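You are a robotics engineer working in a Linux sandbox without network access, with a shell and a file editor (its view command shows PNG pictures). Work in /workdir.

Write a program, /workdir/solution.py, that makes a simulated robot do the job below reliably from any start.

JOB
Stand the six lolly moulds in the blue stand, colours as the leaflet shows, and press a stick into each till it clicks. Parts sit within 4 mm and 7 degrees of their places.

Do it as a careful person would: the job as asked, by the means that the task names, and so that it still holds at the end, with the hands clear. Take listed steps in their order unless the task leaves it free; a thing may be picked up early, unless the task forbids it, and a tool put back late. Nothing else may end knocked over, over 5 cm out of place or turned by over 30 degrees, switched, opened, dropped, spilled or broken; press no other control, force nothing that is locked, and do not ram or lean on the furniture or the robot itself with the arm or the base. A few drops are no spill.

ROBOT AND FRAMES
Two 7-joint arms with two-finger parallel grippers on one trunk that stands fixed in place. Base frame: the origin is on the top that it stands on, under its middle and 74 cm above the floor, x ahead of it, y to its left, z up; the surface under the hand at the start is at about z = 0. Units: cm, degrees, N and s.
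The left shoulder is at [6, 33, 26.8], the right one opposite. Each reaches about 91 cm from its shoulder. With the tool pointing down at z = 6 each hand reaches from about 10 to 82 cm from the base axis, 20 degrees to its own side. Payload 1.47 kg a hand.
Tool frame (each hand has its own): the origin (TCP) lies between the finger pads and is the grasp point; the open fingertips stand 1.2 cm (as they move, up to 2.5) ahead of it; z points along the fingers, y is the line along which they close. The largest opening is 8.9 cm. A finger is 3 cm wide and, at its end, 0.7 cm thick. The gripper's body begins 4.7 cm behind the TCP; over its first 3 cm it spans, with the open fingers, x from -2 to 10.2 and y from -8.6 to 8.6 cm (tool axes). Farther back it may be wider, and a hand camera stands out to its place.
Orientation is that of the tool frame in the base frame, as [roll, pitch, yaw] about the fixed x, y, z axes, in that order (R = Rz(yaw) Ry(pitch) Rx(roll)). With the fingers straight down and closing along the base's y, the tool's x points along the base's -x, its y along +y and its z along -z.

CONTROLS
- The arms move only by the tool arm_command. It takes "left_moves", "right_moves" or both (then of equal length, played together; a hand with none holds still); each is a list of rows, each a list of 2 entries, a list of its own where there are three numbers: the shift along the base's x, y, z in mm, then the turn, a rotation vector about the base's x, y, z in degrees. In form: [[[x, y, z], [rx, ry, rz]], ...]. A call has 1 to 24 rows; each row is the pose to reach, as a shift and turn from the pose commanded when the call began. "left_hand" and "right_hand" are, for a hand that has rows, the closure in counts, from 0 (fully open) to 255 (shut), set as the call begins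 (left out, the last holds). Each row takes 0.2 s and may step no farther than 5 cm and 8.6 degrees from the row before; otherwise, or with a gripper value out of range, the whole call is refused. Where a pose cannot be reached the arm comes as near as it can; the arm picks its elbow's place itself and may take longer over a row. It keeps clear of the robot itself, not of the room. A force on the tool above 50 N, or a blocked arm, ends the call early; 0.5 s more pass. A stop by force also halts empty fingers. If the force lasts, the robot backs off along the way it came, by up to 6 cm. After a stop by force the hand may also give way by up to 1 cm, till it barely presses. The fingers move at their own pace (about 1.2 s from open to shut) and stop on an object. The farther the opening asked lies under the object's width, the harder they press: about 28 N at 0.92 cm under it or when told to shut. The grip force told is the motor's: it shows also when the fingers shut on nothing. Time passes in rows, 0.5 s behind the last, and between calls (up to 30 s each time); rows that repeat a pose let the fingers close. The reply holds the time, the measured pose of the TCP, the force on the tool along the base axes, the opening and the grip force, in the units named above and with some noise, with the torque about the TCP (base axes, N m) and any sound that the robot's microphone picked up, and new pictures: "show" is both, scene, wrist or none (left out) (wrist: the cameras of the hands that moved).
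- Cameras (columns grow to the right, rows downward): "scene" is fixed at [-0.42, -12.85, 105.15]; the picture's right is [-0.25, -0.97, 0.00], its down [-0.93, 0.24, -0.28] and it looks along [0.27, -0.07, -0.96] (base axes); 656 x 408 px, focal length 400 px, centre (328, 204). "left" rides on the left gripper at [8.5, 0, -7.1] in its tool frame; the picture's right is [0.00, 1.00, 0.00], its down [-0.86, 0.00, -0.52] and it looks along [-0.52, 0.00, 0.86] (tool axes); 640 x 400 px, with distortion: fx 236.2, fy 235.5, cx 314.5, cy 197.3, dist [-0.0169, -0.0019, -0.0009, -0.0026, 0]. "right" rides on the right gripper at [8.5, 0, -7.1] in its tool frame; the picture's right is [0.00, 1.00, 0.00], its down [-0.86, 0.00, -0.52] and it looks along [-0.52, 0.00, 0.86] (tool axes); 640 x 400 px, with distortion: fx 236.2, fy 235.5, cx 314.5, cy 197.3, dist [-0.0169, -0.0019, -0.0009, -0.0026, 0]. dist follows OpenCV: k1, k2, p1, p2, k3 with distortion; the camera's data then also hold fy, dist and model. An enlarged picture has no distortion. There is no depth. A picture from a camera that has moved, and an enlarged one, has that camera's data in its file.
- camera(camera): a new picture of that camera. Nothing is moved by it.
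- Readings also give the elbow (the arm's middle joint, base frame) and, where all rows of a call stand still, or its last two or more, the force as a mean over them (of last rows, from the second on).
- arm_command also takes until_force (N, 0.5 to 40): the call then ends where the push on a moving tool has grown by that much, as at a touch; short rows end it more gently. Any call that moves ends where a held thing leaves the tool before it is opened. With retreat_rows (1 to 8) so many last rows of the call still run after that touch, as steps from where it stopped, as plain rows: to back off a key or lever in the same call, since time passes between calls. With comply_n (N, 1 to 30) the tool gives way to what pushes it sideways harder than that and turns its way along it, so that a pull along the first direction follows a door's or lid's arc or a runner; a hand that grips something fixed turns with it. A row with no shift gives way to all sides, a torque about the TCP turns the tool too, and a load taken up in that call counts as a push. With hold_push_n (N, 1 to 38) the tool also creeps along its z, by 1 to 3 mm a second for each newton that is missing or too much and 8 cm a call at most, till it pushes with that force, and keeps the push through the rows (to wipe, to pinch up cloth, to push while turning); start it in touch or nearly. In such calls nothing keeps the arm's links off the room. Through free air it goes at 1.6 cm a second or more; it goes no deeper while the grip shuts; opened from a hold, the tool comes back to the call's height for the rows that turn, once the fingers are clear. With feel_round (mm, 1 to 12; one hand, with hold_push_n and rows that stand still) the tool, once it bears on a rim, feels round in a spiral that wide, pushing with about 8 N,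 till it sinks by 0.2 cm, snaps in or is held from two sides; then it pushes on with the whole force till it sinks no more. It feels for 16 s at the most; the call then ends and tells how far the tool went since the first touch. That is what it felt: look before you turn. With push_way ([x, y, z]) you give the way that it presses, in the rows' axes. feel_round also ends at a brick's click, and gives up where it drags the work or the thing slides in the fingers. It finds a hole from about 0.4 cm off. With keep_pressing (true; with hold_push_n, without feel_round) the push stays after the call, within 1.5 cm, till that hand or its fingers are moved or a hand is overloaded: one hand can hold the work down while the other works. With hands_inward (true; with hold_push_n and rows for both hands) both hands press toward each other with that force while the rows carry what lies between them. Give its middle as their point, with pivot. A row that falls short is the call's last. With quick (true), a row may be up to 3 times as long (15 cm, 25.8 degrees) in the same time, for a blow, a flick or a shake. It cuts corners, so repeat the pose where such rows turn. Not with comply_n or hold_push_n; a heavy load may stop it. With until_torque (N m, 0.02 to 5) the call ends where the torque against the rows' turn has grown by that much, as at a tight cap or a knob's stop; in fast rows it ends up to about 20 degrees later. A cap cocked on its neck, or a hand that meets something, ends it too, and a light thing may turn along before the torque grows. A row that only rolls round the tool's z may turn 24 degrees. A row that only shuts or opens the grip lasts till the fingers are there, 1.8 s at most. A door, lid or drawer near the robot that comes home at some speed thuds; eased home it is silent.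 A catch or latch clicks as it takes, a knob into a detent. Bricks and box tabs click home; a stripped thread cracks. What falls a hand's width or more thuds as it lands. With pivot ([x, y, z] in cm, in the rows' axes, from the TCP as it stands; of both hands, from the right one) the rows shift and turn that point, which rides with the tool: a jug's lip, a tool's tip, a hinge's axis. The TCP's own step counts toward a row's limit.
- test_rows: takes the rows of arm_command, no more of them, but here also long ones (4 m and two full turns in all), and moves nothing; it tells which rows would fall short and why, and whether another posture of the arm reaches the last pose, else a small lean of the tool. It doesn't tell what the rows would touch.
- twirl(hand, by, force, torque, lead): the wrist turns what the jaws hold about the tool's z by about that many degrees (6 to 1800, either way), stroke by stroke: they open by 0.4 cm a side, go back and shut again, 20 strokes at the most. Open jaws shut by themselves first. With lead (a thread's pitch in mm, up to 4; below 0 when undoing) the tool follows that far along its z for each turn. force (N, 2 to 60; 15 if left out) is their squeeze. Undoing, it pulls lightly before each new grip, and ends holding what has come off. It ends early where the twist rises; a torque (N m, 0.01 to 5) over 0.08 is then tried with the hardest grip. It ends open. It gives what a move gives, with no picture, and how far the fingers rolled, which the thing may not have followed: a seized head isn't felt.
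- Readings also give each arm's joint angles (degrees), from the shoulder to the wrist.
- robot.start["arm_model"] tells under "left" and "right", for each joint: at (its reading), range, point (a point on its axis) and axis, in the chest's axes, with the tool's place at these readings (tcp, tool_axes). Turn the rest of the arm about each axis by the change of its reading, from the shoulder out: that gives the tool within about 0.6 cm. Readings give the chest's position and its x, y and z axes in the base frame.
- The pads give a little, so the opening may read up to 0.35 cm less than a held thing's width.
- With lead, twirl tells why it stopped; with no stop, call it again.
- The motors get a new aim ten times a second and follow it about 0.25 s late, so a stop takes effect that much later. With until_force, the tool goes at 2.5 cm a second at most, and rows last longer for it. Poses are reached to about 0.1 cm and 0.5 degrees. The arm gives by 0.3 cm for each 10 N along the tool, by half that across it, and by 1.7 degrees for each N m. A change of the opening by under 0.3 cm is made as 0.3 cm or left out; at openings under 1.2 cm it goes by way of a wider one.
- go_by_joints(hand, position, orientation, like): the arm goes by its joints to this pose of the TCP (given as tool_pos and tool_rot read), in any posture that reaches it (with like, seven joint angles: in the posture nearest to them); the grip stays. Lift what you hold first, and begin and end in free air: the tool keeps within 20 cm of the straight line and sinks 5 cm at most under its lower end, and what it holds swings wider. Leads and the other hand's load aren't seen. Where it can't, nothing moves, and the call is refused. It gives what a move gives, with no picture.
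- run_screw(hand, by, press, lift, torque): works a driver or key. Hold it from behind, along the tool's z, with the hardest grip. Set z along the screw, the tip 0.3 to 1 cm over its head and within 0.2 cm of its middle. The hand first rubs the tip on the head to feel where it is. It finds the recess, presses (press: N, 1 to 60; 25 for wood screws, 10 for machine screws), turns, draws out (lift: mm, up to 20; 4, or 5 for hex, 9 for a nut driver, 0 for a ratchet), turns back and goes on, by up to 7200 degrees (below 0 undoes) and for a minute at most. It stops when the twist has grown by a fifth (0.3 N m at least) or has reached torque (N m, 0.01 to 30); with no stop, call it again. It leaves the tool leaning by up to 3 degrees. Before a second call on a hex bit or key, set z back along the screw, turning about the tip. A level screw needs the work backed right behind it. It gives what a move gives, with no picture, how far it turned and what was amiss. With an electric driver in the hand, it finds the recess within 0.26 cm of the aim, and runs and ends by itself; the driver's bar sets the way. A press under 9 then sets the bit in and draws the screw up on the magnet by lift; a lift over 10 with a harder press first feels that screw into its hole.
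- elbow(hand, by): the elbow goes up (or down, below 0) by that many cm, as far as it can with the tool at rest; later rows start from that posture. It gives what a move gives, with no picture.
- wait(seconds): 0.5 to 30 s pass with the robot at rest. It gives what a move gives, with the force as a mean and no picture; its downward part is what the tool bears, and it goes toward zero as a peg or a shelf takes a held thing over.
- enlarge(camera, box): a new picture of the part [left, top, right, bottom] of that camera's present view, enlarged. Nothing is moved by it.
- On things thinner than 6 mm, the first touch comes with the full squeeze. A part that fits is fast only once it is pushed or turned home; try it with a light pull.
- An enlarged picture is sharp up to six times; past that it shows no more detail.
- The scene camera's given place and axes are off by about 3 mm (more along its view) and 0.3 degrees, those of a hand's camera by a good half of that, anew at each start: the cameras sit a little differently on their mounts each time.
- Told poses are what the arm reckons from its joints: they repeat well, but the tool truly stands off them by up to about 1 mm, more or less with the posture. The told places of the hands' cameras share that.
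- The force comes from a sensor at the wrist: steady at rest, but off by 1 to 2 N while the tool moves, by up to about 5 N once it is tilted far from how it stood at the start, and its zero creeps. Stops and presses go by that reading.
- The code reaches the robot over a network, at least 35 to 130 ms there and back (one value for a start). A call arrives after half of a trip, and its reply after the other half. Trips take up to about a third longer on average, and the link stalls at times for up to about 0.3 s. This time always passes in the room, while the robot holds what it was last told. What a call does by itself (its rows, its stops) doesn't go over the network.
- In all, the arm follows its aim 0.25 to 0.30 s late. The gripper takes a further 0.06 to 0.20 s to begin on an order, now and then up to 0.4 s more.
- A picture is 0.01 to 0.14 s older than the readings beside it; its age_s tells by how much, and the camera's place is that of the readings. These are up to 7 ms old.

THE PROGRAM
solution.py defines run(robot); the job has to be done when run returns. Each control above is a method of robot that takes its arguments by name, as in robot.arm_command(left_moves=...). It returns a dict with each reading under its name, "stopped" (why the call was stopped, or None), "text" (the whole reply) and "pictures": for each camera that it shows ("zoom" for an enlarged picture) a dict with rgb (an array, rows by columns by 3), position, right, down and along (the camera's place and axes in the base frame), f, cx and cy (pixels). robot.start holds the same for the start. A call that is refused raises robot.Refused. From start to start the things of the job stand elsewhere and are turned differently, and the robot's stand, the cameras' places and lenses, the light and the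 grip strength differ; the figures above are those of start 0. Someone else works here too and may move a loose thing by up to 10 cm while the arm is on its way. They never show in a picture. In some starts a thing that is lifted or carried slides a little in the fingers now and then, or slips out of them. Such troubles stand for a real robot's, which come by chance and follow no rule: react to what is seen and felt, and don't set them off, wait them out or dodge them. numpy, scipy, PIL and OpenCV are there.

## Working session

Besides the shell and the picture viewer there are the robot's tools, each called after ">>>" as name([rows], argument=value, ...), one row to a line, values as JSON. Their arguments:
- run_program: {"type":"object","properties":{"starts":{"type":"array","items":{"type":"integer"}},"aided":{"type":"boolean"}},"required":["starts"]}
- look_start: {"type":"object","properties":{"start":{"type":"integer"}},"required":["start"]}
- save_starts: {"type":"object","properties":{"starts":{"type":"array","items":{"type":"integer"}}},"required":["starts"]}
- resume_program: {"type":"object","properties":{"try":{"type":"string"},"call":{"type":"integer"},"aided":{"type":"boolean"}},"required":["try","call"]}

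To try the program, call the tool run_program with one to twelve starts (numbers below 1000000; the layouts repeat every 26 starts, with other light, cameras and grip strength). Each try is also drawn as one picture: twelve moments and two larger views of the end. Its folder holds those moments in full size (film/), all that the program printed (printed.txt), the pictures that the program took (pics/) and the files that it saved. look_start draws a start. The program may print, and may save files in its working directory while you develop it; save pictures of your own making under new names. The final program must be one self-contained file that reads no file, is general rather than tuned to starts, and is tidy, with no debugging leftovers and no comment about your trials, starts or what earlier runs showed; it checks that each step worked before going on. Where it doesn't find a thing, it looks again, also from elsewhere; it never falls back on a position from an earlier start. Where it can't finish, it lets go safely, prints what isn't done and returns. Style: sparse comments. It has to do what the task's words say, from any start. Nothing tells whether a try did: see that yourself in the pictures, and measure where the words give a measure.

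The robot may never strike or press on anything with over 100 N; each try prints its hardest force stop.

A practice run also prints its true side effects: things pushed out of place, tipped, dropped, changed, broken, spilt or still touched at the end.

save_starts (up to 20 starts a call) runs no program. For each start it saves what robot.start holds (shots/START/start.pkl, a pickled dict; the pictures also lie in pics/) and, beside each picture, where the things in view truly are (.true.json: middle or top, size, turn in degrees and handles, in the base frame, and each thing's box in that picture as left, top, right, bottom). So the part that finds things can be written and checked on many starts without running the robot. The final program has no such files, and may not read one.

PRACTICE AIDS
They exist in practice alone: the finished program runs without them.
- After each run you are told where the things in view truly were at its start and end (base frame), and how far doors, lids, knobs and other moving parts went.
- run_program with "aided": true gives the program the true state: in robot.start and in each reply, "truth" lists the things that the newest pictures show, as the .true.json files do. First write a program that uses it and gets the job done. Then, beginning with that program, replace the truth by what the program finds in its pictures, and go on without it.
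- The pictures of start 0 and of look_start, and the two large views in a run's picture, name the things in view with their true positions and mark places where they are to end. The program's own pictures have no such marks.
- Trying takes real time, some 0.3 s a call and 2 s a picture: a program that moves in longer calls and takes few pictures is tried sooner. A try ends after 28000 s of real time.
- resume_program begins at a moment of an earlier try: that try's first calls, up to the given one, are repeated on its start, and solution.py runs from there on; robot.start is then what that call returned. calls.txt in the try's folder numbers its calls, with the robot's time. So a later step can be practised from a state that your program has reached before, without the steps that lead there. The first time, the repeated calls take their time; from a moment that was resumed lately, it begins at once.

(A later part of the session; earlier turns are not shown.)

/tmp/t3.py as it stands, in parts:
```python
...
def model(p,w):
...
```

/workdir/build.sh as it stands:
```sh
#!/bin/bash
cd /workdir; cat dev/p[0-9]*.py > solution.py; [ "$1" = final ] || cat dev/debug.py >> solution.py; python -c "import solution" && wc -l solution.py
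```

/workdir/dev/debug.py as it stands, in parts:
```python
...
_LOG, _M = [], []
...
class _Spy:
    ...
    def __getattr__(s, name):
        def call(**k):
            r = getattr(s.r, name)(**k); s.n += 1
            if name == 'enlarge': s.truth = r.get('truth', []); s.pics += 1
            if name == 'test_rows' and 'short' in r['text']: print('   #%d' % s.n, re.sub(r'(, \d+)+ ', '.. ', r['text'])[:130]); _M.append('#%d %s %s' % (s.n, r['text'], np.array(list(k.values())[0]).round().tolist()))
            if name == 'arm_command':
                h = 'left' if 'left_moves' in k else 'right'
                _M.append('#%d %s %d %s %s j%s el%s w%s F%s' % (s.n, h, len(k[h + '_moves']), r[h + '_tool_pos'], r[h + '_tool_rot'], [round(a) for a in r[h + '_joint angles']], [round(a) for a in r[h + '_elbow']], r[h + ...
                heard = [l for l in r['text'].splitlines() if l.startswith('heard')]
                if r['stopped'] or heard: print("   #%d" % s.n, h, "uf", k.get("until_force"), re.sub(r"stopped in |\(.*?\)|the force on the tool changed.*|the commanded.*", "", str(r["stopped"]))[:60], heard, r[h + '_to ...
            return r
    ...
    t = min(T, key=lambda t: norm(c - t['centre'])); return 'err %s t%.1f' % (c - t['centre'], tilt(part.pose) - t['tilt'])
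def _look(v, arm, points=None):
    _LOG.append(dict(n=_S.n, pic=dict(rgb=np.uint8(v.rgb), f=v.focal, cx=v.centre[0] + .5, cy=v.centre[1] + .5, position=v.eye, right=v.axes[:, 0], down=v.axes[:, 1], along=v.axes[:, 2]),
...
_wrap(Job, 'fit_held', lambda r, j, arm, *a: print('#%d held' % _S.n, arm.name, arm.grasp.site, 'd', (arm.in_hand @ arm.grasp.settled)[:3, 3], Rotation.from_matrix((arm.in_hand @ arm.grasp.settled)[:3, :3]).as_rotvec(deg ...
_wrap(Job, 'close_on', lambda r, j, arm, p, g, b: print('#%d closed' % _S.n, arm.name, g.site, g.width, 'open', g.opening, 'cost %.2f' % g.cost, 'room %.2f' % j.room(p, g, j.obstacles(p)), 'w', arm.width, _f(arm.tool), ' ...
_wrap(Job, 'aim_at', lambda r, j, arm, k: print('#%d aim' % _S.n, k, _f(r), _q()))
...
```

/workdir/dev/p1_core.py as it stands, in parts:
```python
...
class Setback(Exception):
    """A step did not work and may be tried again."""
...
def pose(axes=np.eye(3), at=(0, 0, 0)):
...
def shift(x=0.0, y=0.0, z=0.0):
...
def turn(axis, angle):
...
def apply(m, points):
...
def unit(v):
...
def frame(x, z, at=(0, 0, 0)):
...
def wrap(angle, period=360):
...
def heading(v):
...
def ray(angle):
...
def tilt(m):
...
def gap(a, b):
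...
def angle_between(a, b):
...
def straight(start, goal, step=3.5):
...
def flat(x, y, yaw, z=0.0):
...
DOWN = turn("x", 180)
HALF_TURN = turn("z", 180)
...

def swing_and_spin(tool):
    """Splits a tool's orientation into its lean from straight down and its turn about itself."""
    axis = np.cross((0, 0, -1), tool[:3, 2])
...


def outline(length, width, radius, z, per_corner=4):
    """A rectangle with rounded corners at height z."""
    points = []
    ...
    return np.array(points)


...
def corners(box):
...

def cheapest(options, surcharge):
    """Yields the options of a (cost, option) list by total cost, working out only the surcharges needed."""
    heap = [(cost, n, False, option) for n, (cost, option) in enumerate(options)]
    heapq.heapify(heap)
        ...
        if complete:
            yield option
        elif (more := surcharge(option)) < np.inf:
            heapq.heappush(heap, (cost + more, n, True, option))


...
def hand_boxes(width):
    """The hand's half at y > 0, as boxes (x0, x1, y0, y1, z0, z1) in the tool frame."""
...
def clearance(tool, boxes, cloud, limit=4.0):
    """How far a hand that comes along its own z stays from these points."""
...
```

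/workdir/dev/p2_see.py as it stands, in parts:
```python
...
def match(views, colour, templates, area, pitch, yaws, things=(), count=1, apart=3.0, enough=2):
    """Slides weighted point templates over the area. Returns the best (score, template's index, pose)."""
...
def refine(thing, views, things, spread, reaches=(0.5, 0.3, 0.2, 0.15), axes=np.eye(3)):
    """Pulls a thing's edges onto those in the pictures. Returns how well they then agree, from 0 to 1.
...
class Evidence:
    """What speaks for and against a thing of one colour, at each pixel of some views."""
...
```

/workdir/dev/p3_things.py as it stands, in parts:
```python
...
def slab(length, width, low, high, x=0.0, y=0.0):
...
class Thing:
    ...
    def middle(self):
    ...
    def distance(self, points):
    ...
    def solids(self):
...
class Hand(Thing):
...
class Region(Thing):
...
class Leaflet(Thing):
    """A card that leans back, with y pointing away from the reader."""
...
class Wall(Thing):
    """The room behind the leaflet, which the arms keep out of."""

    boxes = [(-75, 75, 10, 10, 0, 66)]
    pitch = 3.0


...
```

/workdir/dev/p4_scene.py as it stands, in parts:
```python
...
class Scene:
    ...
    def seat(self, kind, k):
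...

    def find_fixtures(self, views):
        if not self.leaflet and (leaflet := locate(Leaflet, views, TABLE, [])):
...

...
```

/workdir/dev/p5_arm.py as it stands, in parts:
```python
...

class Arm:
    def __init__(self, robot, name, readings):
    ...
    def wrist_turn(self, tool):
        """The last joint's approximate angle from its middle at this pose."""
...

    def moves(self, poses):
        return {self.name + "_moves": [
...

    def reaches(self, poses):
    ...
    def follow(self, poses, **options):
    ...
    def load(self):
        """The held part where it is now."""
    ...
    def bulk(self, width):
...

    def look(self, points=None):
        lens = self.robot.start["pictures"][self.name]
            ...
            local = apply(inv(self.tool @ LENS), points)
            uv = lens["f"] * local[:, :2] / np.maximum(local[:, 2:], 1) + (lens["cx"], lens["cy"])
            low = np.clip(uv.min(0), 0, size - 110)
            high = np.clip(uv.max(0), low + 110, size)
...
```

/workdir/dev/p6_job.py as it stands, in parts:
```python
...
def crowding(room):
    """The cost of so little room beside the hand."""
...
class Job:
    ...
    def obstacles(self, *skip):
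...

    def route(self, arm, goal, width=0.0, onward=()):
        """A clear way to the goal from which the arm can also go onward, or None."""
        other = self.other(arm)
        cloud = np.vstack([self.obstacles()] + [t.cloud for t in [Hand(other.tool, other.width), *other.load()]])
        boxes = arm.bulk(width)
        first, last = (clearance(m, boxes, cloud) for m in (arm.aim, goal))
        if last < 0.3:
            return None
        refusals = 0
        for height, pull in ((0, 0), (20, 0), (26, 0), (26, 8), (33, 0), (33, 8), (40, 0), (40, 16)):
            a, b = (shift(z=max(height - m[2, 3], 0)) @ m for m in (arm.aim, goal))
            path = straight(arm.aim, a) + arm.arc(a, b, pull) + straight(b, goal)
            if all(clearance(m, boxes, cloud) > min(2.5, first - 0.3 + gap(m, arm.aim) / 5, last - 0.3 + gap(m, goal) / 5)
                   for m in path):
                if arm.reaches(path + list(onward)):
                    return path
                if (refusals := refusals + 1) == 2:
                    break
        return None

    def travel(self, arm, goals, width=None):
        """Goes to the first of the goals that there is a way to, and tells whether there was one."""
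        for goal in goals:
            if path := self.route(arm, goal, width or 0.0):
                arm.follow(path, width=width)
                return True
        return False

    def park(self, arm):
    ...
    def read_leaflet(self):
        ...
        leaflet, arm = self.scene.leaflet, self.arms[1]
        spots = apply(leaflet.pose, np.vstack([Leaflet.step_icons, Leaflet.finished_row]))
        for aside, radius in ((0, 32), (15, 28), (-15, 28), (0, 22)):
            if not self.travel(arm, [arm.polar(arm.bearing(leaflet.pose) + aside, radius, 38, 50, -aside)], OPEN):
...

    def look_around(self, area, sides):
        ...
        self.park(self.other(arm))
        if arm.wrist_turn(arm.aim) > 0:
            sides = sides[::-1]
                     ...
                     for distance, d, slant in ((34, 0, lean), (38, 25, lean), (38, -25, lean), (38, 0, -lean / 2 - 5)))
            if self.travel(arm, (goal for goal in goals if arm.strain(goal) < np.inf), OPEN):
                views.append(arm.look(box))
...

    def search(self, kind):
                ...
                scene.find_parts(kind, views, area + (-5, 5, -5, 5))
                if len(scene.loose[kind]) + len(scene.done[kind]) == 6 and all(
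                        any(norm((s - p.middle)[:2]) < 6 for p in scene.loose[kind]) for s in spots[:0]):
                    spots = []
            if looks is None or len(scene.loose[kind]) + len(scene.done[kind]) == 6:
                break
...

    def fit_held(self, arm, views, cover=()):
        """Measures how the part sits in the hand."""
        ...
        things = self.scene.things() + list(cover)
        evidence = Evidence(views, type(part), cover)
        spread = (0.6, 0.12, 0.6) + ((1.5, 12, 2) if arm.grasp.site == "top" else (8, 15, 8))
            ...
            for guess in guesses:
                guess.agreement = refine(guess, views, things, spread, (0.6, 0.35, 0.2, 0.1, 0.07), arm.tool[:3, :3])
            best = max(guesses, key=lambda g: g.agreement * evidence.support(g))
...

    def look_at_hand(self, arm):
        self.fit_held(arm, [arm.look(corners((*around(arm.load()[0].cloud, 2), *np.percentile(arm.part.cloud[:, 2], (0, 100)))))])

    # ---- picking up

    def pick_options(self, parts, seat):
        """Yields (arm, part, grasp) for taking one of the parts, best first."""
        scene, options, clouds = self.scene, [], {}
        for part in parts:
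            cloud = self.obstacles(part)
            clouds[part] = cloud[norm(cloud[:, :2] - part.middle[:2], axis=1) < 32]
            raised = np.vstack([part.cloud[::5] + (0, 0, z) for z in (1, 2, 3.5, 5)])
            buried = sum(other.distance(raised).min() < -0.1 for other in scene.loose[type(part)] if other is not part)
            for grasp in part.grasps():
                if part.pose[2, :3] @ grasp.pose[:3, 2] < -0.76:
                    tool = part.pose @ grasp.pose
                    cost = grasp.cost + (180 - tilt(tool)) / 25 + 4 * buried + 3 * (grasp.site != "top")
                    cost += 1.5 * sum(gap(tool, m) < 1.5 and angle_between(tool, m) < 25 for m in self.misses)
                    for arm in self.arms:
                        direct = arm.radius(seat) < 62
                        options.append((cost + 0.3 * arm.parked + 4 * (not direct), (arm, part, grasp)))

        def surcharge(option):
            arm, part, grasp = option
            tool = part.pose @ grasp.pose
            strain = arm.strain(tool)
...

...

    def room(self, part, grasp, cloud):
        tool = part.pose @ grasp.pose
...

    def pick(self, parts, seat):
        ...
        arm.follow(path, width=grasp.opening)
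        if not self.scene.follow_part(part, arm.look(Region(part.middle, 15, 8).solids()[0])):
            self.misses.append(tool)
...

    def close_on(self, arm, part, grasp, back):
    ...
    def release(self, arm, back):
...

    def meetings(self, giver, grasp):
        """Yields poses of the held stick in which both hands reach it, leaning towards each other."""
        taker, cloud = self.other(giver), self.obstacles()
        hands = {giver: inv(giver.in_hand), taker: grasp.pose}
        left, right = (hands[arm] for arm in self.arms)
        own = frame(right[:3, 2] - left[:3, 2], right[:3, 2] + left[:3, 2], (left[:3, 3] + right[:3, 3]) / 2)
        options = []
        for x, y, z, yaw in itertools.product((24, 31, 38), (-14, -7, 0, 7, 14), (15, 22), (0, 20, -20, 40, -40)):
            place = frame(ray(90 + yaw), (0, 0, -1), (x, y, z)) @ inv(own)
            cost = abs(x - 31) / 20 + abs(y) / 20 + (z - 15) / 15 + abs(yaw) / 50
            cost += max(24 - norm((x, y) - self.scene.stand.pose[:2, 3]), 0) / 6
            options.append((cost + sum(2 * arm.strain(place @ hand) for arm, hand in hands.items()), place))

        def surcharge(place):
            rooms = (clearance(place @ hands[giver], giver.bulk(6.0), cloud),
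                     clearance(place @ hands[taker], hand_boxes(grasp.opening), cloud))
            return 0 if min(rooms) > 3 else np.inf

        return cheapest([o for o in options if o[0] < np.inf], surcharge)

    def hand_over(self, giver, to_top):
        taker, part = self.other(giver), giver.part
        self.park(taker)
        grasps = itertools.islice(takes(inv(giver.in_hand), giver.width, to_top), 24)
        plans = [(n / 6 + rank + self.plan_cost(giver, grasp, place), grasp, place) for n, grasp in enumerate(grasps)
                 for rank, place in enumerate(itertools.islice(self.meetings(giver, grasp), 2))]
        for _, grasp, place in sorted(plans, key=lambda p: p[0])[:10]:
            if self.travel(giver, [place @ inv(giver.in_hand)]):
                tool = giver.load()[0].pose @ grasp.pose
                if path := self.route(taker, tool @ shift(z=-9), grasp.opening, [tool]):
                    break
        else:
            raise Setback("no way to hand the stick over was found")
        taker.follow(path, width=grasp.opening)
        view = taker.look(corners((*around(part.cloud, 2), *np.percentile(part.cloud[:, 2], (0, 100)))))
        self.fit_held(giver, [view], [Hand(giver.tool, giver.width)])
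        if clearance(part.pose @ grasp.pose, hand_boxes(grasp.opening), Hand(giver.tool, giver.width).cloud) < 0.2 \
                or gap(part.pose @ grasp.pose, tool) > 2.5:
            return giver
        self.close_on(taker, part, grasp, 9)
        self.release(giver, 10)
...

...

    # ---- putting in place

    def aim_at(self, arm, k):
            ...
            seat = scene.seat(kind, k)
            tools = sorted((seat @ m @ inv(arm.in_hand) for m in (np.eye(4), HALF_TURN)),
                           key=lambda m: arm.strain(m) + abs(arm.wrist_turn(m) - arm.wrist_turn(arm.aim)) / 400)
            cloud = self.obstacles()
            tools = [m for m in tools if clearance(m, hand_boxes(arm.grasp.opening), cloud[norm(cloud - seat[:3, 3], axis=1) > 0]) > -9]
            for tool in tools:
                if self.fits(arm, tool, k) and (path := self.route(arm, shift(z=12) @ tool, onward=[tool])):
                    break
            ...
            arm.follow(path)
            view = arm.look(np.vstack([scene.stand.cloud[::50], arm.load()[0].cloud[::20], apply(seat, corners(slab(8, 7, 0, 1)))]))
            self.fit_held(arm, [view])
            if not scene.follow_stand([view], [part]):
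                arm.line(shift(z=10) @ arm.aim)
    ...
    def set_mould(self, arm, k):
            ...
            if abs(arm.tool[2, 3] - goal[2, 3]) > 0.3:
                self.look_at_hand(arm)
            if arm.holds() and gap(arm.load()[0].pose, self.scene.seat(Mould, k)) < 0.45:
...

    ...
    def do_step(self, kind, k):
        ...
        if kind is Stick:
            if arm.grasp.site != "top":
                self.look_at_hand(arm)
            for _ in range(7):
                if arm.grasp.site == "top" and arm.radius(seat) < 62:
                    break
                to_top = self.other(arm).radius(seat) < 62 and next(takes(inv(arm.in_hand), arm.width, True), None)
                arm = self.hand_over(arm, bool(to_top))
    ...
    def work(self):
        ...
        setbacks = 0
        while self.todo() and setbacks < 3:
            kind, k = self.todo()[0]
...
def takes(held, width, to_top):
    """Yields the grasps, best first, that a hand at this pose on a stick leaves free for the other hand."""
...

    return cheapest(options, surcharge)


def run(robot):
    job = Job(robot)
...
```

View /workdir/viz/a.png

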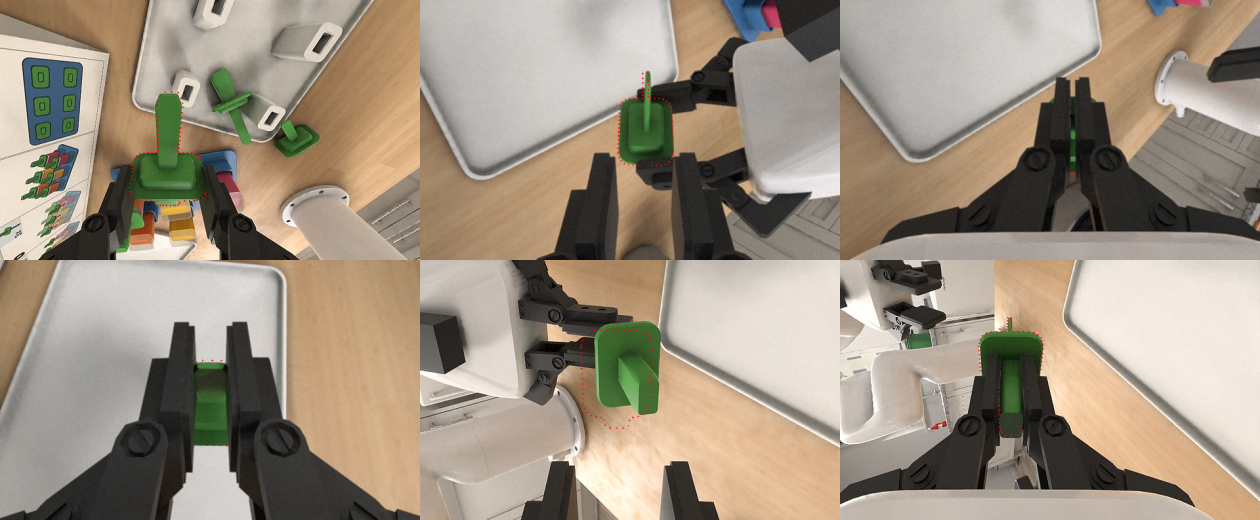

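```bash
cd /workdir && cat > /tmp/k.py <<'E'
exec(open('/workdir/dev/lib.py').read())
import re,ast
S=pickle.load(open('/workdir/shots/1/start.pkl','rb'))
class Kin:
    def __init__(s,m,z):
        s.at=np.array(m['at']); s.ax=np.array(m['axis']); s.pt=np.array(m['point'])+(0,0,z); s.tcp=pose(np.array(m['tool_axes']).T,np.array(m['tcp'])+(0,0,z)); s.rng=np.array(m['range'])
    def fk(s,q):
        T=np.eye(4); A=[];P=[]
        for a,p,d in zip(s.ax,s.pt,np.radians(q-s.at)):
            A.append(T[:3,:3]@a); P.append(apply(T,p)); R=Rotation.from_rotvec(a*d).as_matrix(); T=T@pose(R,p-R@p)
        T=T@s.tcp; A=np.array(A);P=np.array(P)
        return T,np.vstack([np.cross(A,T[:3,3]-P).T,A.T])
    def track(s,q,poses,w=np.ones(7),gain=0,rest=None):
        q=np.array(q,float)
        for g in poses:
            for it in range(3):
                T,J=s.fk(q); e=np.r_[g[:3,3]-T[:3,3],Rotation.from_matrix(g[:3,:3]@T[:3,:3].T).as_rotvec()]
                Jp=(J*w).T@inv((J*w)@J.T+1e-6*np.eye(6)); dq=np.degrees(Jp@e)
                if it==0 and gain: dq+=(np.eye(7)-Jp@J)@(gain*(rest-q))
                q+=dq
        return q
K={h:Kin(S['arm_model'][h],26.78) for h in ('left','right')}
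rows=[]
for l in open('/workdir/runs/014_start1/moves.txt'):
    m=re.match(r'#(\d+) (left|right) (\d+) (\[.*?\]) (\[.*?\]) j(\[.*?\])',l)
    if m: rows.append((int(m[1]),m[2],int(m[3]),pose(Rotation.from_euler('xyz',ast.literal_eval(m[5]),degrees=True).as_matrix(),ast.literal_eval(m[4])),np.array(ast.literal_eval(m[6]),float)))
if __name__=='__main__':
  last={}
  for n,h,c,T,q in rows:
    if h in last and n>160 and n<330:
        T0,q0=last[h]
        if angle_between(T0,T)<100 and np.abs(q-q0).max()>14:
            p=K[h].track(q0,straight(T0,T,1.0)); print(n,h,c,'%.0f %.0f'%(gap(T0,T),angle_between(T0,T)),q0.astype(int),q.astype(int),(p-q).round().astype(int))
    last[h]=T,q
E
python /tmp/k.py | head -45
```

```text
164 right 17 8 0 [-16  -9  -2 145   0  44  56] [-16   4  -2 149   2  27  54] [0 0 0 0 0 0 0]
166 right 11 13 0 [-16   4  -2 149   2  27  54] [-16 -14  -2 142   0  52  56] [0 0 0 0 0 0 0]
171 right 21 38 89 [-16 -14  -2 142   0  52  56] [ 20 -30   6 147  42  55  -7] [10  0 -8  0 -5 -3  4]
172 right 9 15 20 [ 20 -30   6 147  42  55  -7] [ 40 -18   8 160  82  29 -52] [-1  0  1  0  0  0  0]
174 left 9 28 41 [ -5 -52   9 128   7 104 -12] [ 11 -32  13 154  58  55 -24] [-3  0  3 -1  1  2 -1]
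177 left 18 9 0 [ 11 -32  14 153  58  55 -24] [ 17 -16  22 152  72  38 -33] [0 0 0 0 1 0 0]
180 right 5 10 0 [ 40 -18   8 160  82  29 -52] [ 28 -42   2 165  53  48 -33] [0 0 0 0 0 0 0]
183 right 17 46 75 [ 28 -42   2 165  53  48 -33] [-16 -34 -13 120  -7  94   8] [-3  1  2  0  1 -1 -1]
185 left 19 23 84 [ 17 -16  22 152  73  38 -33] [ 18  -8  60 127   9  58 -17] [ 4  0 -4  0 -2  0  1]
186 left 19 11 0 [ 18  -8  60 127   9  58 -17] [ 22  13  57 134 -16  40   2] [-1  0  1  0 -1  0  0]
189 left 6 12 0 [ 25  16  54 134 -20  38   5] [ 17  -8  61 127   8  57 -17] [0 0 0 0 0 0 0]
191 left 21 54 100 [ 17  -8  61 127   8  57 -17] [-21 -45   5 131   4  93  -7] [ 9  1 -5  0 -4  0  5]
202 right 5 11 26 [-22 -60 -16 153 -18  70  17] [-14 -11 -29 115  -5  84   4] [ 1  0 -1  0  0  0  1]
213 right 18 9 98 [  70  -48   15  145    3   79 -114] [ 40 -64   8 148  21  85 -54] [ 0  1  0  0  0  0 -1]
217 right 4 1 19 [ -1 -62  32 142  38  98  48] [ -6 -63  35 141  40 101  63] [0 0 0 0 0 0 0]
224 right 16 8 0 [ 28 -39  45 158  27  63 -41] [ 24 -26  56 165  31  43 -40] [ 0  0 -1  0 -1  0  1]
226 right 11 13 0 [ 24 -26  56 165  31  43 -40] [ 28 -47  39 154  25  75 -43] [ 1  0  0  0 -1  0  1]
229 right 21 16 95 [ 28 -47  39 154  25  75 -43] [ 17 -26  28 161  82  39 -26] [-1  0  2  0  0  1  0]
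233 left 16 19 81 [ 12 -37 -14 143  19  73 -90] [  52  -34  -25  160   45   37 -171] [ 2 -1 -3  1 -2 -1  2]
236 left 19 9 0 [  51  -36  -22  162   45   34 -168] [ 103  -29  -59  158   53    7 -176] [-30  13  29  -3  24  15 -16]
239 right 5 10 0 [ 16 -22  27 160  87  40 -27] [  9 -43  14 163  64  60 -14] [ 1  0 -1  0 -1  0  0]
242 right 15 45 57 [  9 -43  14 163  64  60 -14] [-27 -33  -6 120  -3  93   4] [1 0 0 0 0 0 0]
260 left 19 22 85 [ 103  -29  -59  159   53    7 -176] [ 66  -2  13 129   1  53 -11] [-31   0  31   0   1   0  -1]
261 left 19 11 0 [ 66  -2  13 129   1  53 -11] [ 66  11  13 135  -4  34  -8] [1 0 0 0 0 0 0]
264 left 6 12 0 [ 66  14  13 135  -6  31  -6] [ 64  -1  15 130   0  51 -11] [1 0 0 0 0 0 0]
276 right 5 11 26 [-22 -10 -22 115  -4  84   3] [-28 -59 -12 154 -14  68  13] [0 0 0 0 0 0 0]
290 right 8 12 36 [ 54 -71  -3 150   8  88 -42] [ 45 -30  20 130   8  87 -10] [0 0 0 1 1 0 0]
293 right 21 24 99 [ 45 -30  20 130   8  87 -10] [ 89 -71   1 132  -4 118 -82] [-5 -1  1  1  2  0 -5]
294 right 11 13 46 [ 89 -71   1 132  -4 118 -82] [ 109  -64   -7  146  -15   95 -112] [0 0 0 0 0 0 0]
298 right 12 28 13 [ 71 -39   2 122   0 100 -31] [ 66 -31   6 164   4  50 -21] [ 1  0 -2  0 -1  0  1]
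301 right 17 8 0 [ 66 -29   6 163   3  51 -20] [ 65 -13   7 168   3  30 -20] [1 0 0 1 0 0 0]
303 right 11 13 0 [ 65 -14   7 169   3  30 -20] [ 67 -37   4 159   2  63 -20] [-1  0  2  0  1  0 -1]
307 right 5 4 20 [ 65 -19 -17 159  53  22  10] [ 67 -12 -25 153  73  26   6] [ 0 -1 -1  0  0  0  0]
309 left 14 39 42 [  9 -52 -17 128 -13 102  21] [ 41 -43  -9 163  42  43  20] [-2  1  2  0  3  1 -2]
312 left 18 9 0 [ 42 -42 -12 162  43  44  17] [ 60 -23 -14 160  67  26   1] [-1  0  1  0  0  1 -1]
315 right 5 10 0 [ 67 -12 -25 153  73  26   6] [ 48 -33 -21 159  42  39  28] [ 1  0 -1  0 -1  0  0]
318 right 16 46 42 [ 48 -33 -21 159  42  39  28] [ 14 -41 -30 119 -19  98  23] [0 0 0 0 0 0 0]
323 right 8 11 33 [ 56 -58 -54 154   0  55 -45] [ 67 -68 -68 171  -6  31 -71] [ 0  0  1  0  1  0 -1]
326 right 18 9 0 [ 68 -70 -72 172  -6  30 -75] [ 99 -61 -85 171  -4   2 -77] [0 0 0 0 0 0 0]
329 left 5 10 0 [  64  -16  -36  161   92   40 -143] [  42  -38  -35  168   55   46 -120] [ 0  0 -1  0  0  0  0]
```

```bash
cd /workdir && python - <<'E'
s=open('dev/p5_arm.py').read()
a=s.index("class Arm:"); b=s.index("    def moves(self, poses):")
s=s[:a]+'''class Linkage:
    """An arm's kinematics, for many postures at a time."""

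    def __init__(self, model, chest):
        self.zero = np.array(model["at"], float)
        self.axes = np.array([unit(chest[:3, :3] @ axis) for axis in model["axis"]])
        self.points = apply(chest, model["point"])
        self.tcp = chest @ frame(model["tool_axes"][0], model["tool_axes"][2], model["tcp"])
        self.shoulder = self.points[0, :2]

    def forward(self, joints):
        """The tool's poses, and the joints' axes and places."""
        m, axes, points = np.tile(np.eye(4), (len(joints), 1, 1)), [], []
        for axis, point, angle in zip(self.axes, self.points, np.radians(joints - self.zero).T[..., None, None]):
            axes.append(m[:, :3, :3] @ axis)
            points.append(m[:, :3, :3] @ point + m[:, :3, 3])
            spin = np.zeros((4, 4))
            spin[:3, :3], spin[:3, 3] = np.cross(np.eye(3), axis), np.cross(point, axis)
            m = m @ (np.eye(4) + np.sin(angle) * spin + (1 - np.cos(angle)) * (spin @ spin))
        return m @ self.tcp, np.stack(axes, 1), np.stack(points, 1)

    def solve(self, tools, joints, free=(1,) * 7):
        """Postures near the given ones that reach the poses; NaN where there is none."""
        joints = np.array(joints, float)
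        for _ in range(12):
            now, axes, points = self.forward(joints)
            error = np.hstack([(tools - now)[:, :3, 3] / 30, np.cross(now[:, :3, :3], tools[:, :3, :3], axis=1).sum(2) / 2])
            rates = np.dstack([np.cross(axes, now[:, None, :3, 3] - points) / 30, axes]) * np.reshape(free, (7, 1))
            step = (rates @ np.linalg.solve(rates.swapaxes(1, 2) @ rates + 1e-3 * np.eye(6), error[..., None]))[..., 0]
            joints += np.degrees(step / np.maximum(2 * norm(step, axis=1, keepdims=True), 1))
        return np.where(norm(error, axis=1, keepdims=True) < 0.002, joints, np.nan)

    def upright(self, tools):
        """The postures with the elbow up that reach these poses."""
        out = tools[:, :2, 3] - 22 * tools[:, :2, 2] - self.shoulder
        spin = tools[:, :2, 0] - tools[:, :2, 2] * (tools[:, 2, 0] / (tools[:, 2, 2] - 1.001))[:, None]
        seeds, way = np.tile([0.0, -25, 0, 130, 0, 65, 0], (len(tools), 1)), np.sign(self.axes[0, 2])
        seeds[:, 0], seeds[:, 6] = way * heading(out.T), way * (heading(out.T) - heading(spin.T))
        joints = self.solve(tools, seeds, (1, 1, 0, 1, 1, 1, 1))
        joints[:, 6] = wrap(joints[:, 6])
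        return joints


class Arm:
    # the joint angles beyond which a posture counts as strained, and as out of the question
    EASY = np.array([(-100, 100), (-60, 45), (-90, 90), (60, 155), (-80, 80), (38, 125), (-100, 100)])
    LIMITS = np.array([(-150, 150), (-105, 95), (-170, 170), (25, 176), (-150, 150), (6, 165), (-166, 166)])

    def __init__(self, robot, name, readings):
        self.robot, self.name, self.readings = robot, name, readings
        self.side = 1 if name == "left" else -1
        chest = pose(np.transpose(readings["chest axes"]), readings["chest position"])
        self.linkage = Linkage(robot.start["arm_model"][name], chest)
        self.shoulder = self.linkage.shoulder
        self.aim = self.tool
        self.mount_error = np.zeros(3)
        self.part = self.grasp = self.in_hand = None
        self.parked = False
        self.sounds = ""

    @property
    def tool(self):
        axes = Rotation.from_euler("xyz", self.readings[self.name + "_tool_rot"], degrees=True)
        return pose(axes.as_matrix(), self.readings[self.name + "_tool_pos"])

    @property
    def width(self):
        return self.readings[self.name + "_width"]

    @property
    def joints(self):
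        return np.array(self.readings[self.name + "_joint angles"], float)

    def bearing(self, m):
        return heading(m[:2, 3] - self.shoulder)

    def radius(self, m):
        return norm(m[:2, 3] - self.shoulder)

    def strains(self, tools):
        """A cost for each pose, which grows near the joints' stops and near a straight wrist or elbow."""
        tools = np.reshape(tools, (-1, 4, 4))
        costs = np.full(len(tools), np.inf)
        near = norm(tools[:, :2, 3] - 22 * tools[:, :2, 2] - self.shoulder, axis=1) < 70
        if near.any():
            beyond = np.maximum((self.linkage.upright(tools[near])[..., None] - self.EASY) / (self.LIMITS - self.EASY), 0)
            costs[near] = np.where((beyond < 1).all((1, 2)), 2 * (beyond ** 3).sum((1, 2)), np.inf)
        return costs

    def strain(self, tool):
        return self.strains(tool)[0]

    def polar(self, bearing, radius, height, lean=0, yaw=0):
        return flat(*(self.shoulder + radius * ray(bearing)[:2]), bearing + yaw, height) @ turn("y", -lean) @ DOWN

    def swing(self, start, goal, pull=0):
        """The poses of an even sweep of all joints, drawn towards the shoulder by so much, and the places of the links."""
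        a, b = self.linkage.solve(start[None], [self.joints]), self.linkage.upright(goal[None])
        if np.isnan(a + b).any():
            return None
        t = np.linspace(0, 1, 200)[:, None]
        t -= 0.06 * np.sin(2 * np.pi * t)
        tools, _, links = self.linkage.forward(a + (b - a) * t)
        outward = tools[:, :2, 3] - self.shoulder
        tools[:, :2, 3] -= pull * np.sin(np.pi * t) * outward / norm(outward, axis=1, keepdims=True)
        steps = np.diff(tools, axis=0)
        pace = max(norm(steps[:, :3, 3], axis=1).max() / (3.8 if self.part else 4.7),
                   np.degrees(norm(steps[:, :3, :3], axis=(1, 2)).max() / 2 ** 0.5) / 8.0)
        rows = np.arange(199, 0, -int(1 / max(pace, 1 / 199)))[::-1]
        return [*tools[rows[:-1]], goal], links[rows, 3:].reshape(-1, 3)

    def raise_elbow(self):
        if abs(self.joints[2]) > 20 and abs(self.joints[1]) > 12:
            self.readings.update(self.robot.elbow(hand=self.name, by=20))

'''+s[b:]
open('dev/p5_arm.py','w').write(s)
E
cat > /tmp/k2.py <<'E'
exec(open('/tmp/k.py').read().replace("__name__=='__main__'","0"))
class R: start=S
for h in ('left','right'):
    arm=Arm(R,h,dict(S))
    rr=[r for r in rows if r[1]==h][::9]
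    T=np.array([r[3] for r in rr]); t=time.time(); q=arm.linkage.upright(T); st=arm.strains(T)
    for r,a,b in list(zip(rr,q,st))[-9:]: print(h,r[0],r[4].astype(int),a.round(),'%.2f'%b)
    t=time.time(); arm.strains(np.tile(T,(5000//len(T),1,1))); print(time.time()-t); t=time.time(); arm.strain(T[0]); print(time.time()-t)
for r in (14,16,18,22,55,60,63,65,67): print(r,arm.linkage.upright(arm.polar(20,r,9)[None]).round(),arm.strain(arm.polar(20,r,9)),arm.strain(arm.polar(20,r,22)))
p,l=arm.swing(arm.aim,arm.polar(40,45,17,0,100),8); print(len(p),max(gap(a,b) for a,b in zip([arm.aim]+p,p)),max(angle_between(a,b) for a,b in zip([arm.aim]+p,p)))
E
python /tmp/k2.py
```

```text
left 1 [  43  -37    3  124    2   93 -135] [  48.  -37.    0.  124.   -0.   93. -132.] 0.23
left 185 [ 18  -8  60 127   9  58 -17] [ 79.  -4.   0. 127.   0.  57. -10.] 0.00
left 235 [  51  -36  -22  162   45   34 -168] [  28.  -33.    0.  160.   59.   44. -178.] inf
left 267 [  9 -52 -17 128 -13 102  21] [-25. -48.   0. 128.   0.  99.  -0.] 0.00
left 333 [-18 -48  -3 128  -2 100   4] [-25. -47.   0. 128.   0. 100.  -0.] 0.00
left 379 [ 53 -14 -21 161  91  39  42] [ 31. -14.   0. 161.  93.  44.  42.] 0.05
0.1531832218170166
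0.006053924560546875
right 195 [-53 -36  -6 139   5  74 107] [-61. -35.   0. 139.   9.  74. 103.] 0.00
right 216 [ -1 -62  32 142  38  98  48] [ 56. -48.   0. 145.   9.  80.  82.] 0.00
right 230 [ 16 -22  27 160  87  40 -27] [ 45. -20.   0. 160.  82.  31. -26.] 0.05
right 280 [-59 -36  -1 139   8  74 104] [-61. -36.   0. 139.   9.  74. 103.] 0.00
right 300 [ 66 -29   6 163   3  51 -20] [ 72. -29.   0. 163.  -0.  51. -18.] 0.11
right 322 [ 56 -58 -54 154   0  55 -45] [ -7. -32.   0. 150.  46.  75. -85.] 0.00
right 340 [ 40 -29 -43 157 -26  47 -10] [ -2. -22.   0. 158.   2.  43. -31.] 0.01
right 353 [ 60 -48 -52 148   8  56 -44] [ -3. -27.   0. 145.  45.  75. -76.] 0.00
right 378 [ 98 -41 -72 162  87  21 -62] [ 24. -12.   0. 163.  99.  58. -60.] 0.14
0.1521451473236084
0.005385398864746094
14 [[ 20. -85.   0. 189.   0.  76.   0.]] inf 0.46243388920020967
16 [[ 20. -70.   0. 186.   0.  64.   0.]] inf 0.26484323260370857
18 [[ 20. -59.   0. 183.   0.  56.   0.]] inf 0.13792018298095526
22 [[ 20. -41.   0. 176.   0.  45.   0.]] 1.998824717861232 0.01851142908850537
55 [[ 20.  25.   0. 108.   0.  47.   0.]] 0.0 0.0
60 [[20. 33.  0. 94.  0. 53.  0.]] 0.0 0.0
63 [[20. 39.  0. 84.  0. 56.  0.]] 0.0 0.0
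65 [[20. 44.  0. 77.  0. 59.  0.]] 0.0 0.0
67 [[20. 48.  0. 69.  0. 63.  0.]] 0.0005990444601507057 0.01466872414645166
67 1.6982719505927082 6.642324516593768
```

```bash
cd /workdir && python - <<'E'
s=open('dev/p5_arm.py').read()
s=s.replace("(25, 176)","(25, 179)")
s=s.replace('''    def polar(self,''','''    def serves(self, place):
        """Whether the hand works with ease above this place."""
        return self.strains([self.polar(self.bearing(place), self.radius(place), z) for z in (10, 25)]).max() < 1 \\
            and self.radius(place) < 63

    def polar(self,''')
s=s.replace("""        return self.strains([self.polar(self.bearing(place), self.radius(place), z) for z in (10, 25)]).max() < 1 \\
            and self.radius(place) < 63
""","""        return 19 < self.radius(place) < 64
""")
open('dev/p5_arm.py','w').write(s)

s=open('dev/p6_job.py').read()
a=s.index("    def route("); b=s.index("    def travel(")
s=s[:a]+'''    def route(self, arm, goal, width=0.0, onward=()):
        """A clear way to the goal from which the arm can also go onward, or None."""
        other = self.other(arm)
        cloud = np.vstack([self.obstacles()] + [t.cloud for t in [Hand(other.tool, other.width), *other.load()]])
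        boxes = arm.bulk(width)
        first, last = (clearance(m, boxes, cloud) for m in (arm.aim, goal))
        if last < 0.3 or arm.strain(goal) == np.inf:
            return None

        def is_clear(m):
            return clearance(m, boxes, cloud) > min(2.5, first - 0.3 + gap(m, arm.aim) / 5, last - 0.3 + gap(m, goal) / 5)

        arm.raise_elbow()
        refusals = 0
        for height, pull in itertools.product((0, 20, 26, 33, 40), (0, 8, 16)):
            a, b = (shift(z=max(height - m[2, 3], 0)) @ m for m in (arm.aim, goal))
            poses, links = arm.swing(a, b, pull)
            path = straight(arm.aim, a) + poses + straight(b, goal)
            if poses and self.scene.roomy(links) and all(map(is_clear, path)):
                if arm.reaches(path + list(onward)):
                    return path
                if (refusals := refusals + 1) == 3:
                    break
        return None

'''+s[b:]
s=s.replace("if arm.wrist_turn(arm.aim) > 0:","if arm.joints[6] * arm.side > 0:")
s=s.replace("(goal for goal in goals if arm.strain(goal) < np.inf)","goals")
s=s.replace('''                if len(scene.loose[kind]) + len(scene.done[kind]) == 6 and all(
                        any(norm((s - p.middle)[:2]) < 6 for p in scene.loose[kind]) for s in spots[:0]):
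                    spots = []
''','')
s=s.replace('''        spots = apply(leaflet.pose, np.vstack([Leaflet.step_icons, Leaflet.finished_row]))
        for aside''','''        for aside''')
a=s.index("    def pick_options("); b=s.index("    def room(")
s=s[:a]+'''    def pick_options(self, parts, seat):
        """Yields (arm, part, grasp) for taking one of the parts, best first."""
        scene, options, clouds = self.scene, [], {}
        for part in parts:
            cloud = self.obstacles(part)
            clouds[part] = cloud[norm(cloud[:, :2] - part.middle[:2], axis=1) < 32]
            raised = np.vstack([part.cloud[::5] + (0, 0, z) for z in (1, 2, 3.5, 5)])
            buried = sum(other.distance(raised).min() < -0.1 for other in scene.loose[type(part)] if other is not part)
            grasps = [g for g in part.grasps() if part.pose[2, :3] @ g.pose[:3, 2] < -0.76]
            tools = [part.pose @ g.pose for g in grasps]
            for arm in self.arms:
                for grasp, tool, strain in zip(grasps, tools, arm.strains(tools)):
                    cost = grasp.cost + strain + (180 - tilt(tool)) / 25 + 4 * buried + 3 * (grasp.site != "top")
                    cost += 1.5 * sum(gap(tool, m) < 1.5 and angle_between(tool, m) < 25 for m in self.misses)
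                    options.append((cost + 0.3 * arm.parked + 4 * (not arm.serves(seat)), (arm, part, grasp)))
        for arm, part, grasp in cheapest(options, lambda o: crowding(self.room(o[1], o[2], clouds[o[1]]))):
            if grasp.site == "top" or next(takes(grasp.settled, grasp.width, False), None):
                yield arm, part, grasp

'''+s[b:]
a=s.index("    def meetings("); b=s.index("    # ---- putting in place")
s=s[:a]+'''    def meetings(self, giver, grasp):
        """Poses of the held part, with their costs, in which both hands reach it, leaning towards each other."""
        hands = {giver: inv(giver.in_hand), self.other(giver): grasp.pose}
        left, right = (hands[arm] for arm in self.arms)
        own = inv(frame(right[:3, 2] - left[:3, 2], right[:3, 2] + left[:3, 2], (left[:3, 3] + right[:3, 3]) / 2))
        places, costs = [], []
        for x, y, z, yaw, lean in itertools.product((25, 32, 39), (-14, -7, 0, 7, 14), (14, 21), (0, 22, -22, 44, -44),
                                                    (0, 22, -22)):
            places.append(flat(x, y, yaw, z) @ turn("y", lean) @ turn("z", 90) @ DOWN @ own)
            costs.append(abs(x - 32) / 30 + abs(y) / 30 + (z - 14) / 12 + abs(yaw) / 80 + abs(lean) / 80
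                         + max(24 - norm((x, y) - self.scene.stand.pose[:2, 3]), 0) / 6)
        costs += sum(arm.strains(np.array(places) @ hand) for arm, hand in hands.items())
        return zip(costs, places)

    def hand_over(self, giver, to_top):
        """Passes the part to the other hand. Returns the arm that then holds it."""
        taker, part, cloud = self.other(giver), giver.part, self.obstacles()
        self.park(taker)

        def surcharge(plan):
            grasp, place = plan
            rooms = (clearance(place @ inv(giver.in_hand), giver.bulk(6.0), cloud),
                     clearance(place @ grasp.pose, hand_boxes(grasp.opening), cloud))
            return 0 if min(rooms) > 3 else np.inf

        grasps = itertools.islice(takes(inv(giver.in_hand), giver.width, to_top), 24)
        plans = [(cost + more, (grasp, place)) for more, grasp in grasps for cost, place in self.meetings(giver, grasp)]
        for grasp, place in itertools.islice(cheapest(plans, surcharge), 0, 60, 4):
            if self.travel(giver, [place @ inv(giver.in_hand)]):
                giver.raise_elbow()
                tool = giver.load()[0].pose @ grasp.pose
                if path := self.route(taker, tool @ shift(z=-9), grasp.opening, [tool]):
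                    break
        else:
            raise Setback(f"no way to hand the {part.name} over was found")
        taker.follow(path, width=grasp.opening)
        taker.raise_elbow()
        hand = Hand(giver.tool, giver.width)
        self.fit_held(giver, taker.look(part.cloud, 2.5), [hand])
        now = part.pose @ grasp.pose
        if gap(now, tool) > 2.5 or clearance(now, hand_boxes(grasp.opening), hand.cloud) < 0.2:
            return giver
        self.close_on(taker, part, grasp, 9)
        self.release(giver, 10)
        self.park(giver)
        return taker

'''+s[b:]
s=s.replace("    def fit_held(self, arm, views, cover=()):","    def fit_held(self, arm, view, cover=()):")
s=s.replace("Evidence(views, type(part), cover)","Evidence([view], type(part), cover)").replace("refine(guess, views, things, spread, (0.6, 0.35","refine(guess, [view], things, spread, (0.6, 0.35")
a=s.index("    def look_at_hand("); b=s.index("    # ---- picking up")
s=s[:a]+s[b:]
s=s.replace('''            if arm.grasp.site != "top":
                self.look_at_hand(arm)
''','')
s=s.replace("self.look_at_hand(arm)","self.fit_held(arm, arm.look(arm.load()[0].cloud, 2.5))")
s=s.replace("arm.look(Region(part.middle, 15, 8).solids()[0])","arm.look(part.cloud, 6)")
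s=s.replace('''            tools = sorted((seat @ m @ inv(arm.in_hand) for m in (np.eye(4), HALF_TURN)),
                           key=lambda m: arm.strain(m) + abs(arm.wrist_turn(m) - arm.wrist_turn(arm.aim)) / 400)
            cloud = self.obstacles()
            tools = [m for m in tools if clearance(m, hand_boxes(arm.grasp.opening), cloud[norm(cloud - seat[:3, 3], axis=1) > 0]) > -9]
            for tool in tools:
''','''            tools = [seat @ m @ inv(arm.in_hand) for m in (np.eye(4), HALF_TURN)]
            for tool in sorted(tools, key=lambda m: arm.strain(m) + angle_between(m, arm.aim) / 400):
''')
s=s.replace('''            view = arm.look(np.vstack([scene.stand.cloud[::50], arm.load()[0].cloud[::20], apply(seat, corners(slab(8, 7, 0, 1)))]))
            self.fit_held(arm, [view])
''','''            view = arm.look(np.vstack([scene.stand.cloud, arm.load()[0].cloud, seat[:3, 3]]), 1)
            self.fit_held(arm, view)
''')
s=s.replace("arm.radius(seat) < 62","arm.serves(seat)").replace("self.other(arm).radius(seat) < 62","self.other(arm).serves(seat)")
s=s.replace("    return cheapest(options, surcharge)\n\n\ndef run","    return cheapest(options, surcharge, True)\n\n\ndef run")
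s=s.replace("setbacks < 3","setbacks < 5")
open('dev/p6_job.py','w').write(s)

s=open('dev/p1_core.py').read()
a=s.index("def swing_and_spin"); b=s.index("def outline(")
s=s[:a]+s[b:]
s=s.replace('''def cheapest(options, surcharge):
    """Yields the options of a (cost, option) list by total cost, working out only the surcharges needed."""
    heap = [(cost, n, False, option) for n, (cost, option) in enumerate(options)]''','''def cheapest(options, surcharge, priced=False):
    """Yields the options of a (cost, option) list by total cost, working out only the surcharges needed."""
    heap = [(cost, n, False, option) for n, (cost, option) in enumerate(options) if cost < np.inf]''').replace("            yield option\n","            yield (cost, option) if priced else option\n")
open('dev/p1_core.py','w').write(s)

s=open('dev/p5_arm.py').read()
s=s.replace("            return None\n        t = np.linspace","            return [], None\n        t = np.linspace")
s=s.replace("def look(self, points=None):","def look(self, points=None, margin=0.0):\n        \"\"\"A view of these points and a margin round them, or else of everything.\"\"\"")
s=s.replace('''            uv = lens["f"] * local[:, :2] / np.maximum(local[:, 2:], 1) + (lens["cx"], lens["cy"])
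''','''            uv = np.vstack([lens["f"] * (local[:, :2] + d) / np.maximum(local[:, 2:], 1) for d in (margin, -margin)])
            uv += lens["cx"], lens["cy"]
''')
open('dev/p5_arm.py','w').write(s)

s=open('dev/p4_scene.py').read()
s=s.replace('''    def find_fixtures(''','''    def roomy(self, links):
        """Whether an arm's joints at these places keep well off the leaflet and the wall behind it."""
        if not self.leaflet:
            return True
        return self.leaflet.distance(links).min() > 7 and apply(inv(self.leaflet.pose), links)[:, 1].max() < Wall.depth - 7

    def find_fixtures(''')
open('dev/p4_scene.py','w').write(s)
s=open('dev/p3_things.py').read()
s=s.replace("    boxes = [(-75, 75, 10, 10, 0, 66)]","    depth = 10\n    boxes = [(-75, 75, depth, depth, 0, 66)]")
open('dev/p3_things.py','w').write(s)

s=open('dev/debug.py').read()
s=s.replace("def _look(v, arm, points=None):","def _look(v, arm, *a):")
s=s.replace(""", 'j7', arm.readings[arm.name + '_joint angles'][6], 'wt %.0f' % arm.wrist_turn(arm.tool), 'F', arm.readings[arm.name + '_contact_force']))""",""", 'j', arm.joints.astype(int).tolist()))""").replace("'open', g.opening,","'open %.1f' % g.opening,")
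s=s.replace("            if name == 'arm_command':","            if name == 'elbow': h = k['hand']; _M.append('#%d elbow %s %s j%s %s' % (s.n, h, r[h + '_tool_pos'], [round(a) for a in r[h + '_joint angles']], r['text'][:100].replace('\\n', ' ')))\n            if name == 'arm_command':")
open('dev/debug.py','w').write(s)
E
./build.sh
```

```text
1596 solution.py
```

>>> run_program(starts=[1], aided=true)

```text
start 1: the program ran to its end; ended at 1282 s after 685 calls; force stops 0; side effects: none; picture: runs/015_start1/film.png
truly, at the start (base frame, cm): lolly stand middle [35.3, -30.3, 1.8], turned 28.0 degrees; carrot lolly mould middle [43.8, -1.9, 4.5], turned 92.0 degrees; mango lolly mould middle [40.4, -10.7, 4.5], turned -95.0 degrees; berry lolly mould middle [44.0, 6.1, 4.5], turned -100.0 degrees; carrot lolly mould middle [35.5, -6.8, 4.5], turned -125.0 degrees; mango lolly mould middle [37.3, 5.3, 4.5], turned -31.0 degrees; berry lolly mould middle [27.8, -2.9, 4.5], turned 42.0 degrees; lolly stick middle [42.1, -46.1, 2.6], turned -164.0 degrees; lolly stick middle [29.6, -67.0, 2.6], turned 14.0 degrees; lolly stick middle [37.5, -63.6, 2.6], turned -49.0 degrees; lolly stick middle [33.6, -48.0, 2.6], turned 45.0 degrees; lolly stick middle [30.8, -56.5, 6.0], turned -90.0 degrees; lolly stick middle [22.8, -46.5, 2.1], turned -116.0 degrees; white mould tray middle [36.0, -2.9, 0.7], turned -95.0 degrees; smoothie lollies leaflet middle [60.9, -29.0, 13.3], turned -92.0 degrees
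truly, at the end (base frame, cm): lolly stand middle [35.3, -30.3, 1.8], turned 28.0 degrees; carrot lolly mould middle [43.5, -30.1, 4.8], turned -152.0 degrees; mango lolly mould middle [37.1, -33.4, 4.8], turned -152.0 degrees; berry lolly mould middle [30.7, -36.8, 4.8], turned -152.0 degrees; carrot lolly mould middle [40.0, -23.7, 4.8], turned -152.0 degrees; mango lolly mould middle [33.7, -27.1, 4.8], turned 28.0 degrees; berry lolly mould middle [27.3, -30.5, 4.8], turned 28.0 degrees; lolly stick middle [37.1, -33.4, 7.9], turned 28.0 degrees; lolly stick middle [30.7, -36.8, 7.9], turned 28.0 degrees; lolly stick middle [33.7, -27.1, 7.9], turned 27.0 degrees; lolly stick middle [14.0, 11.0, 2.1], turned 0.0 degrees; lolly stick middle [43.5, -30.1, 7.9], turned 28.0 degrees; lolly stick middle [40.0, -23.7, 7.9], turned -152.0 degrees; white stick tray middle [35.8, -56.1, 3.1], turned -90.0 degrees
Trying again: stopped in row 3 (right hand): the held thing left the tool; the commanded pose is now the measu
Trying again: the stick does not come to sit well in the hand.
Trying again: stopped in row 17 (left hand): the held thing left the tool; the commanded pose is now the measu
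Trying again: stopped in row 16 (left hand): the held thing left the tool; the commanded pose is now the measu
Trying again: no way to hand the stick over was found.
Not done: the stick in the front row, right.
cpu 126 pics 102
```

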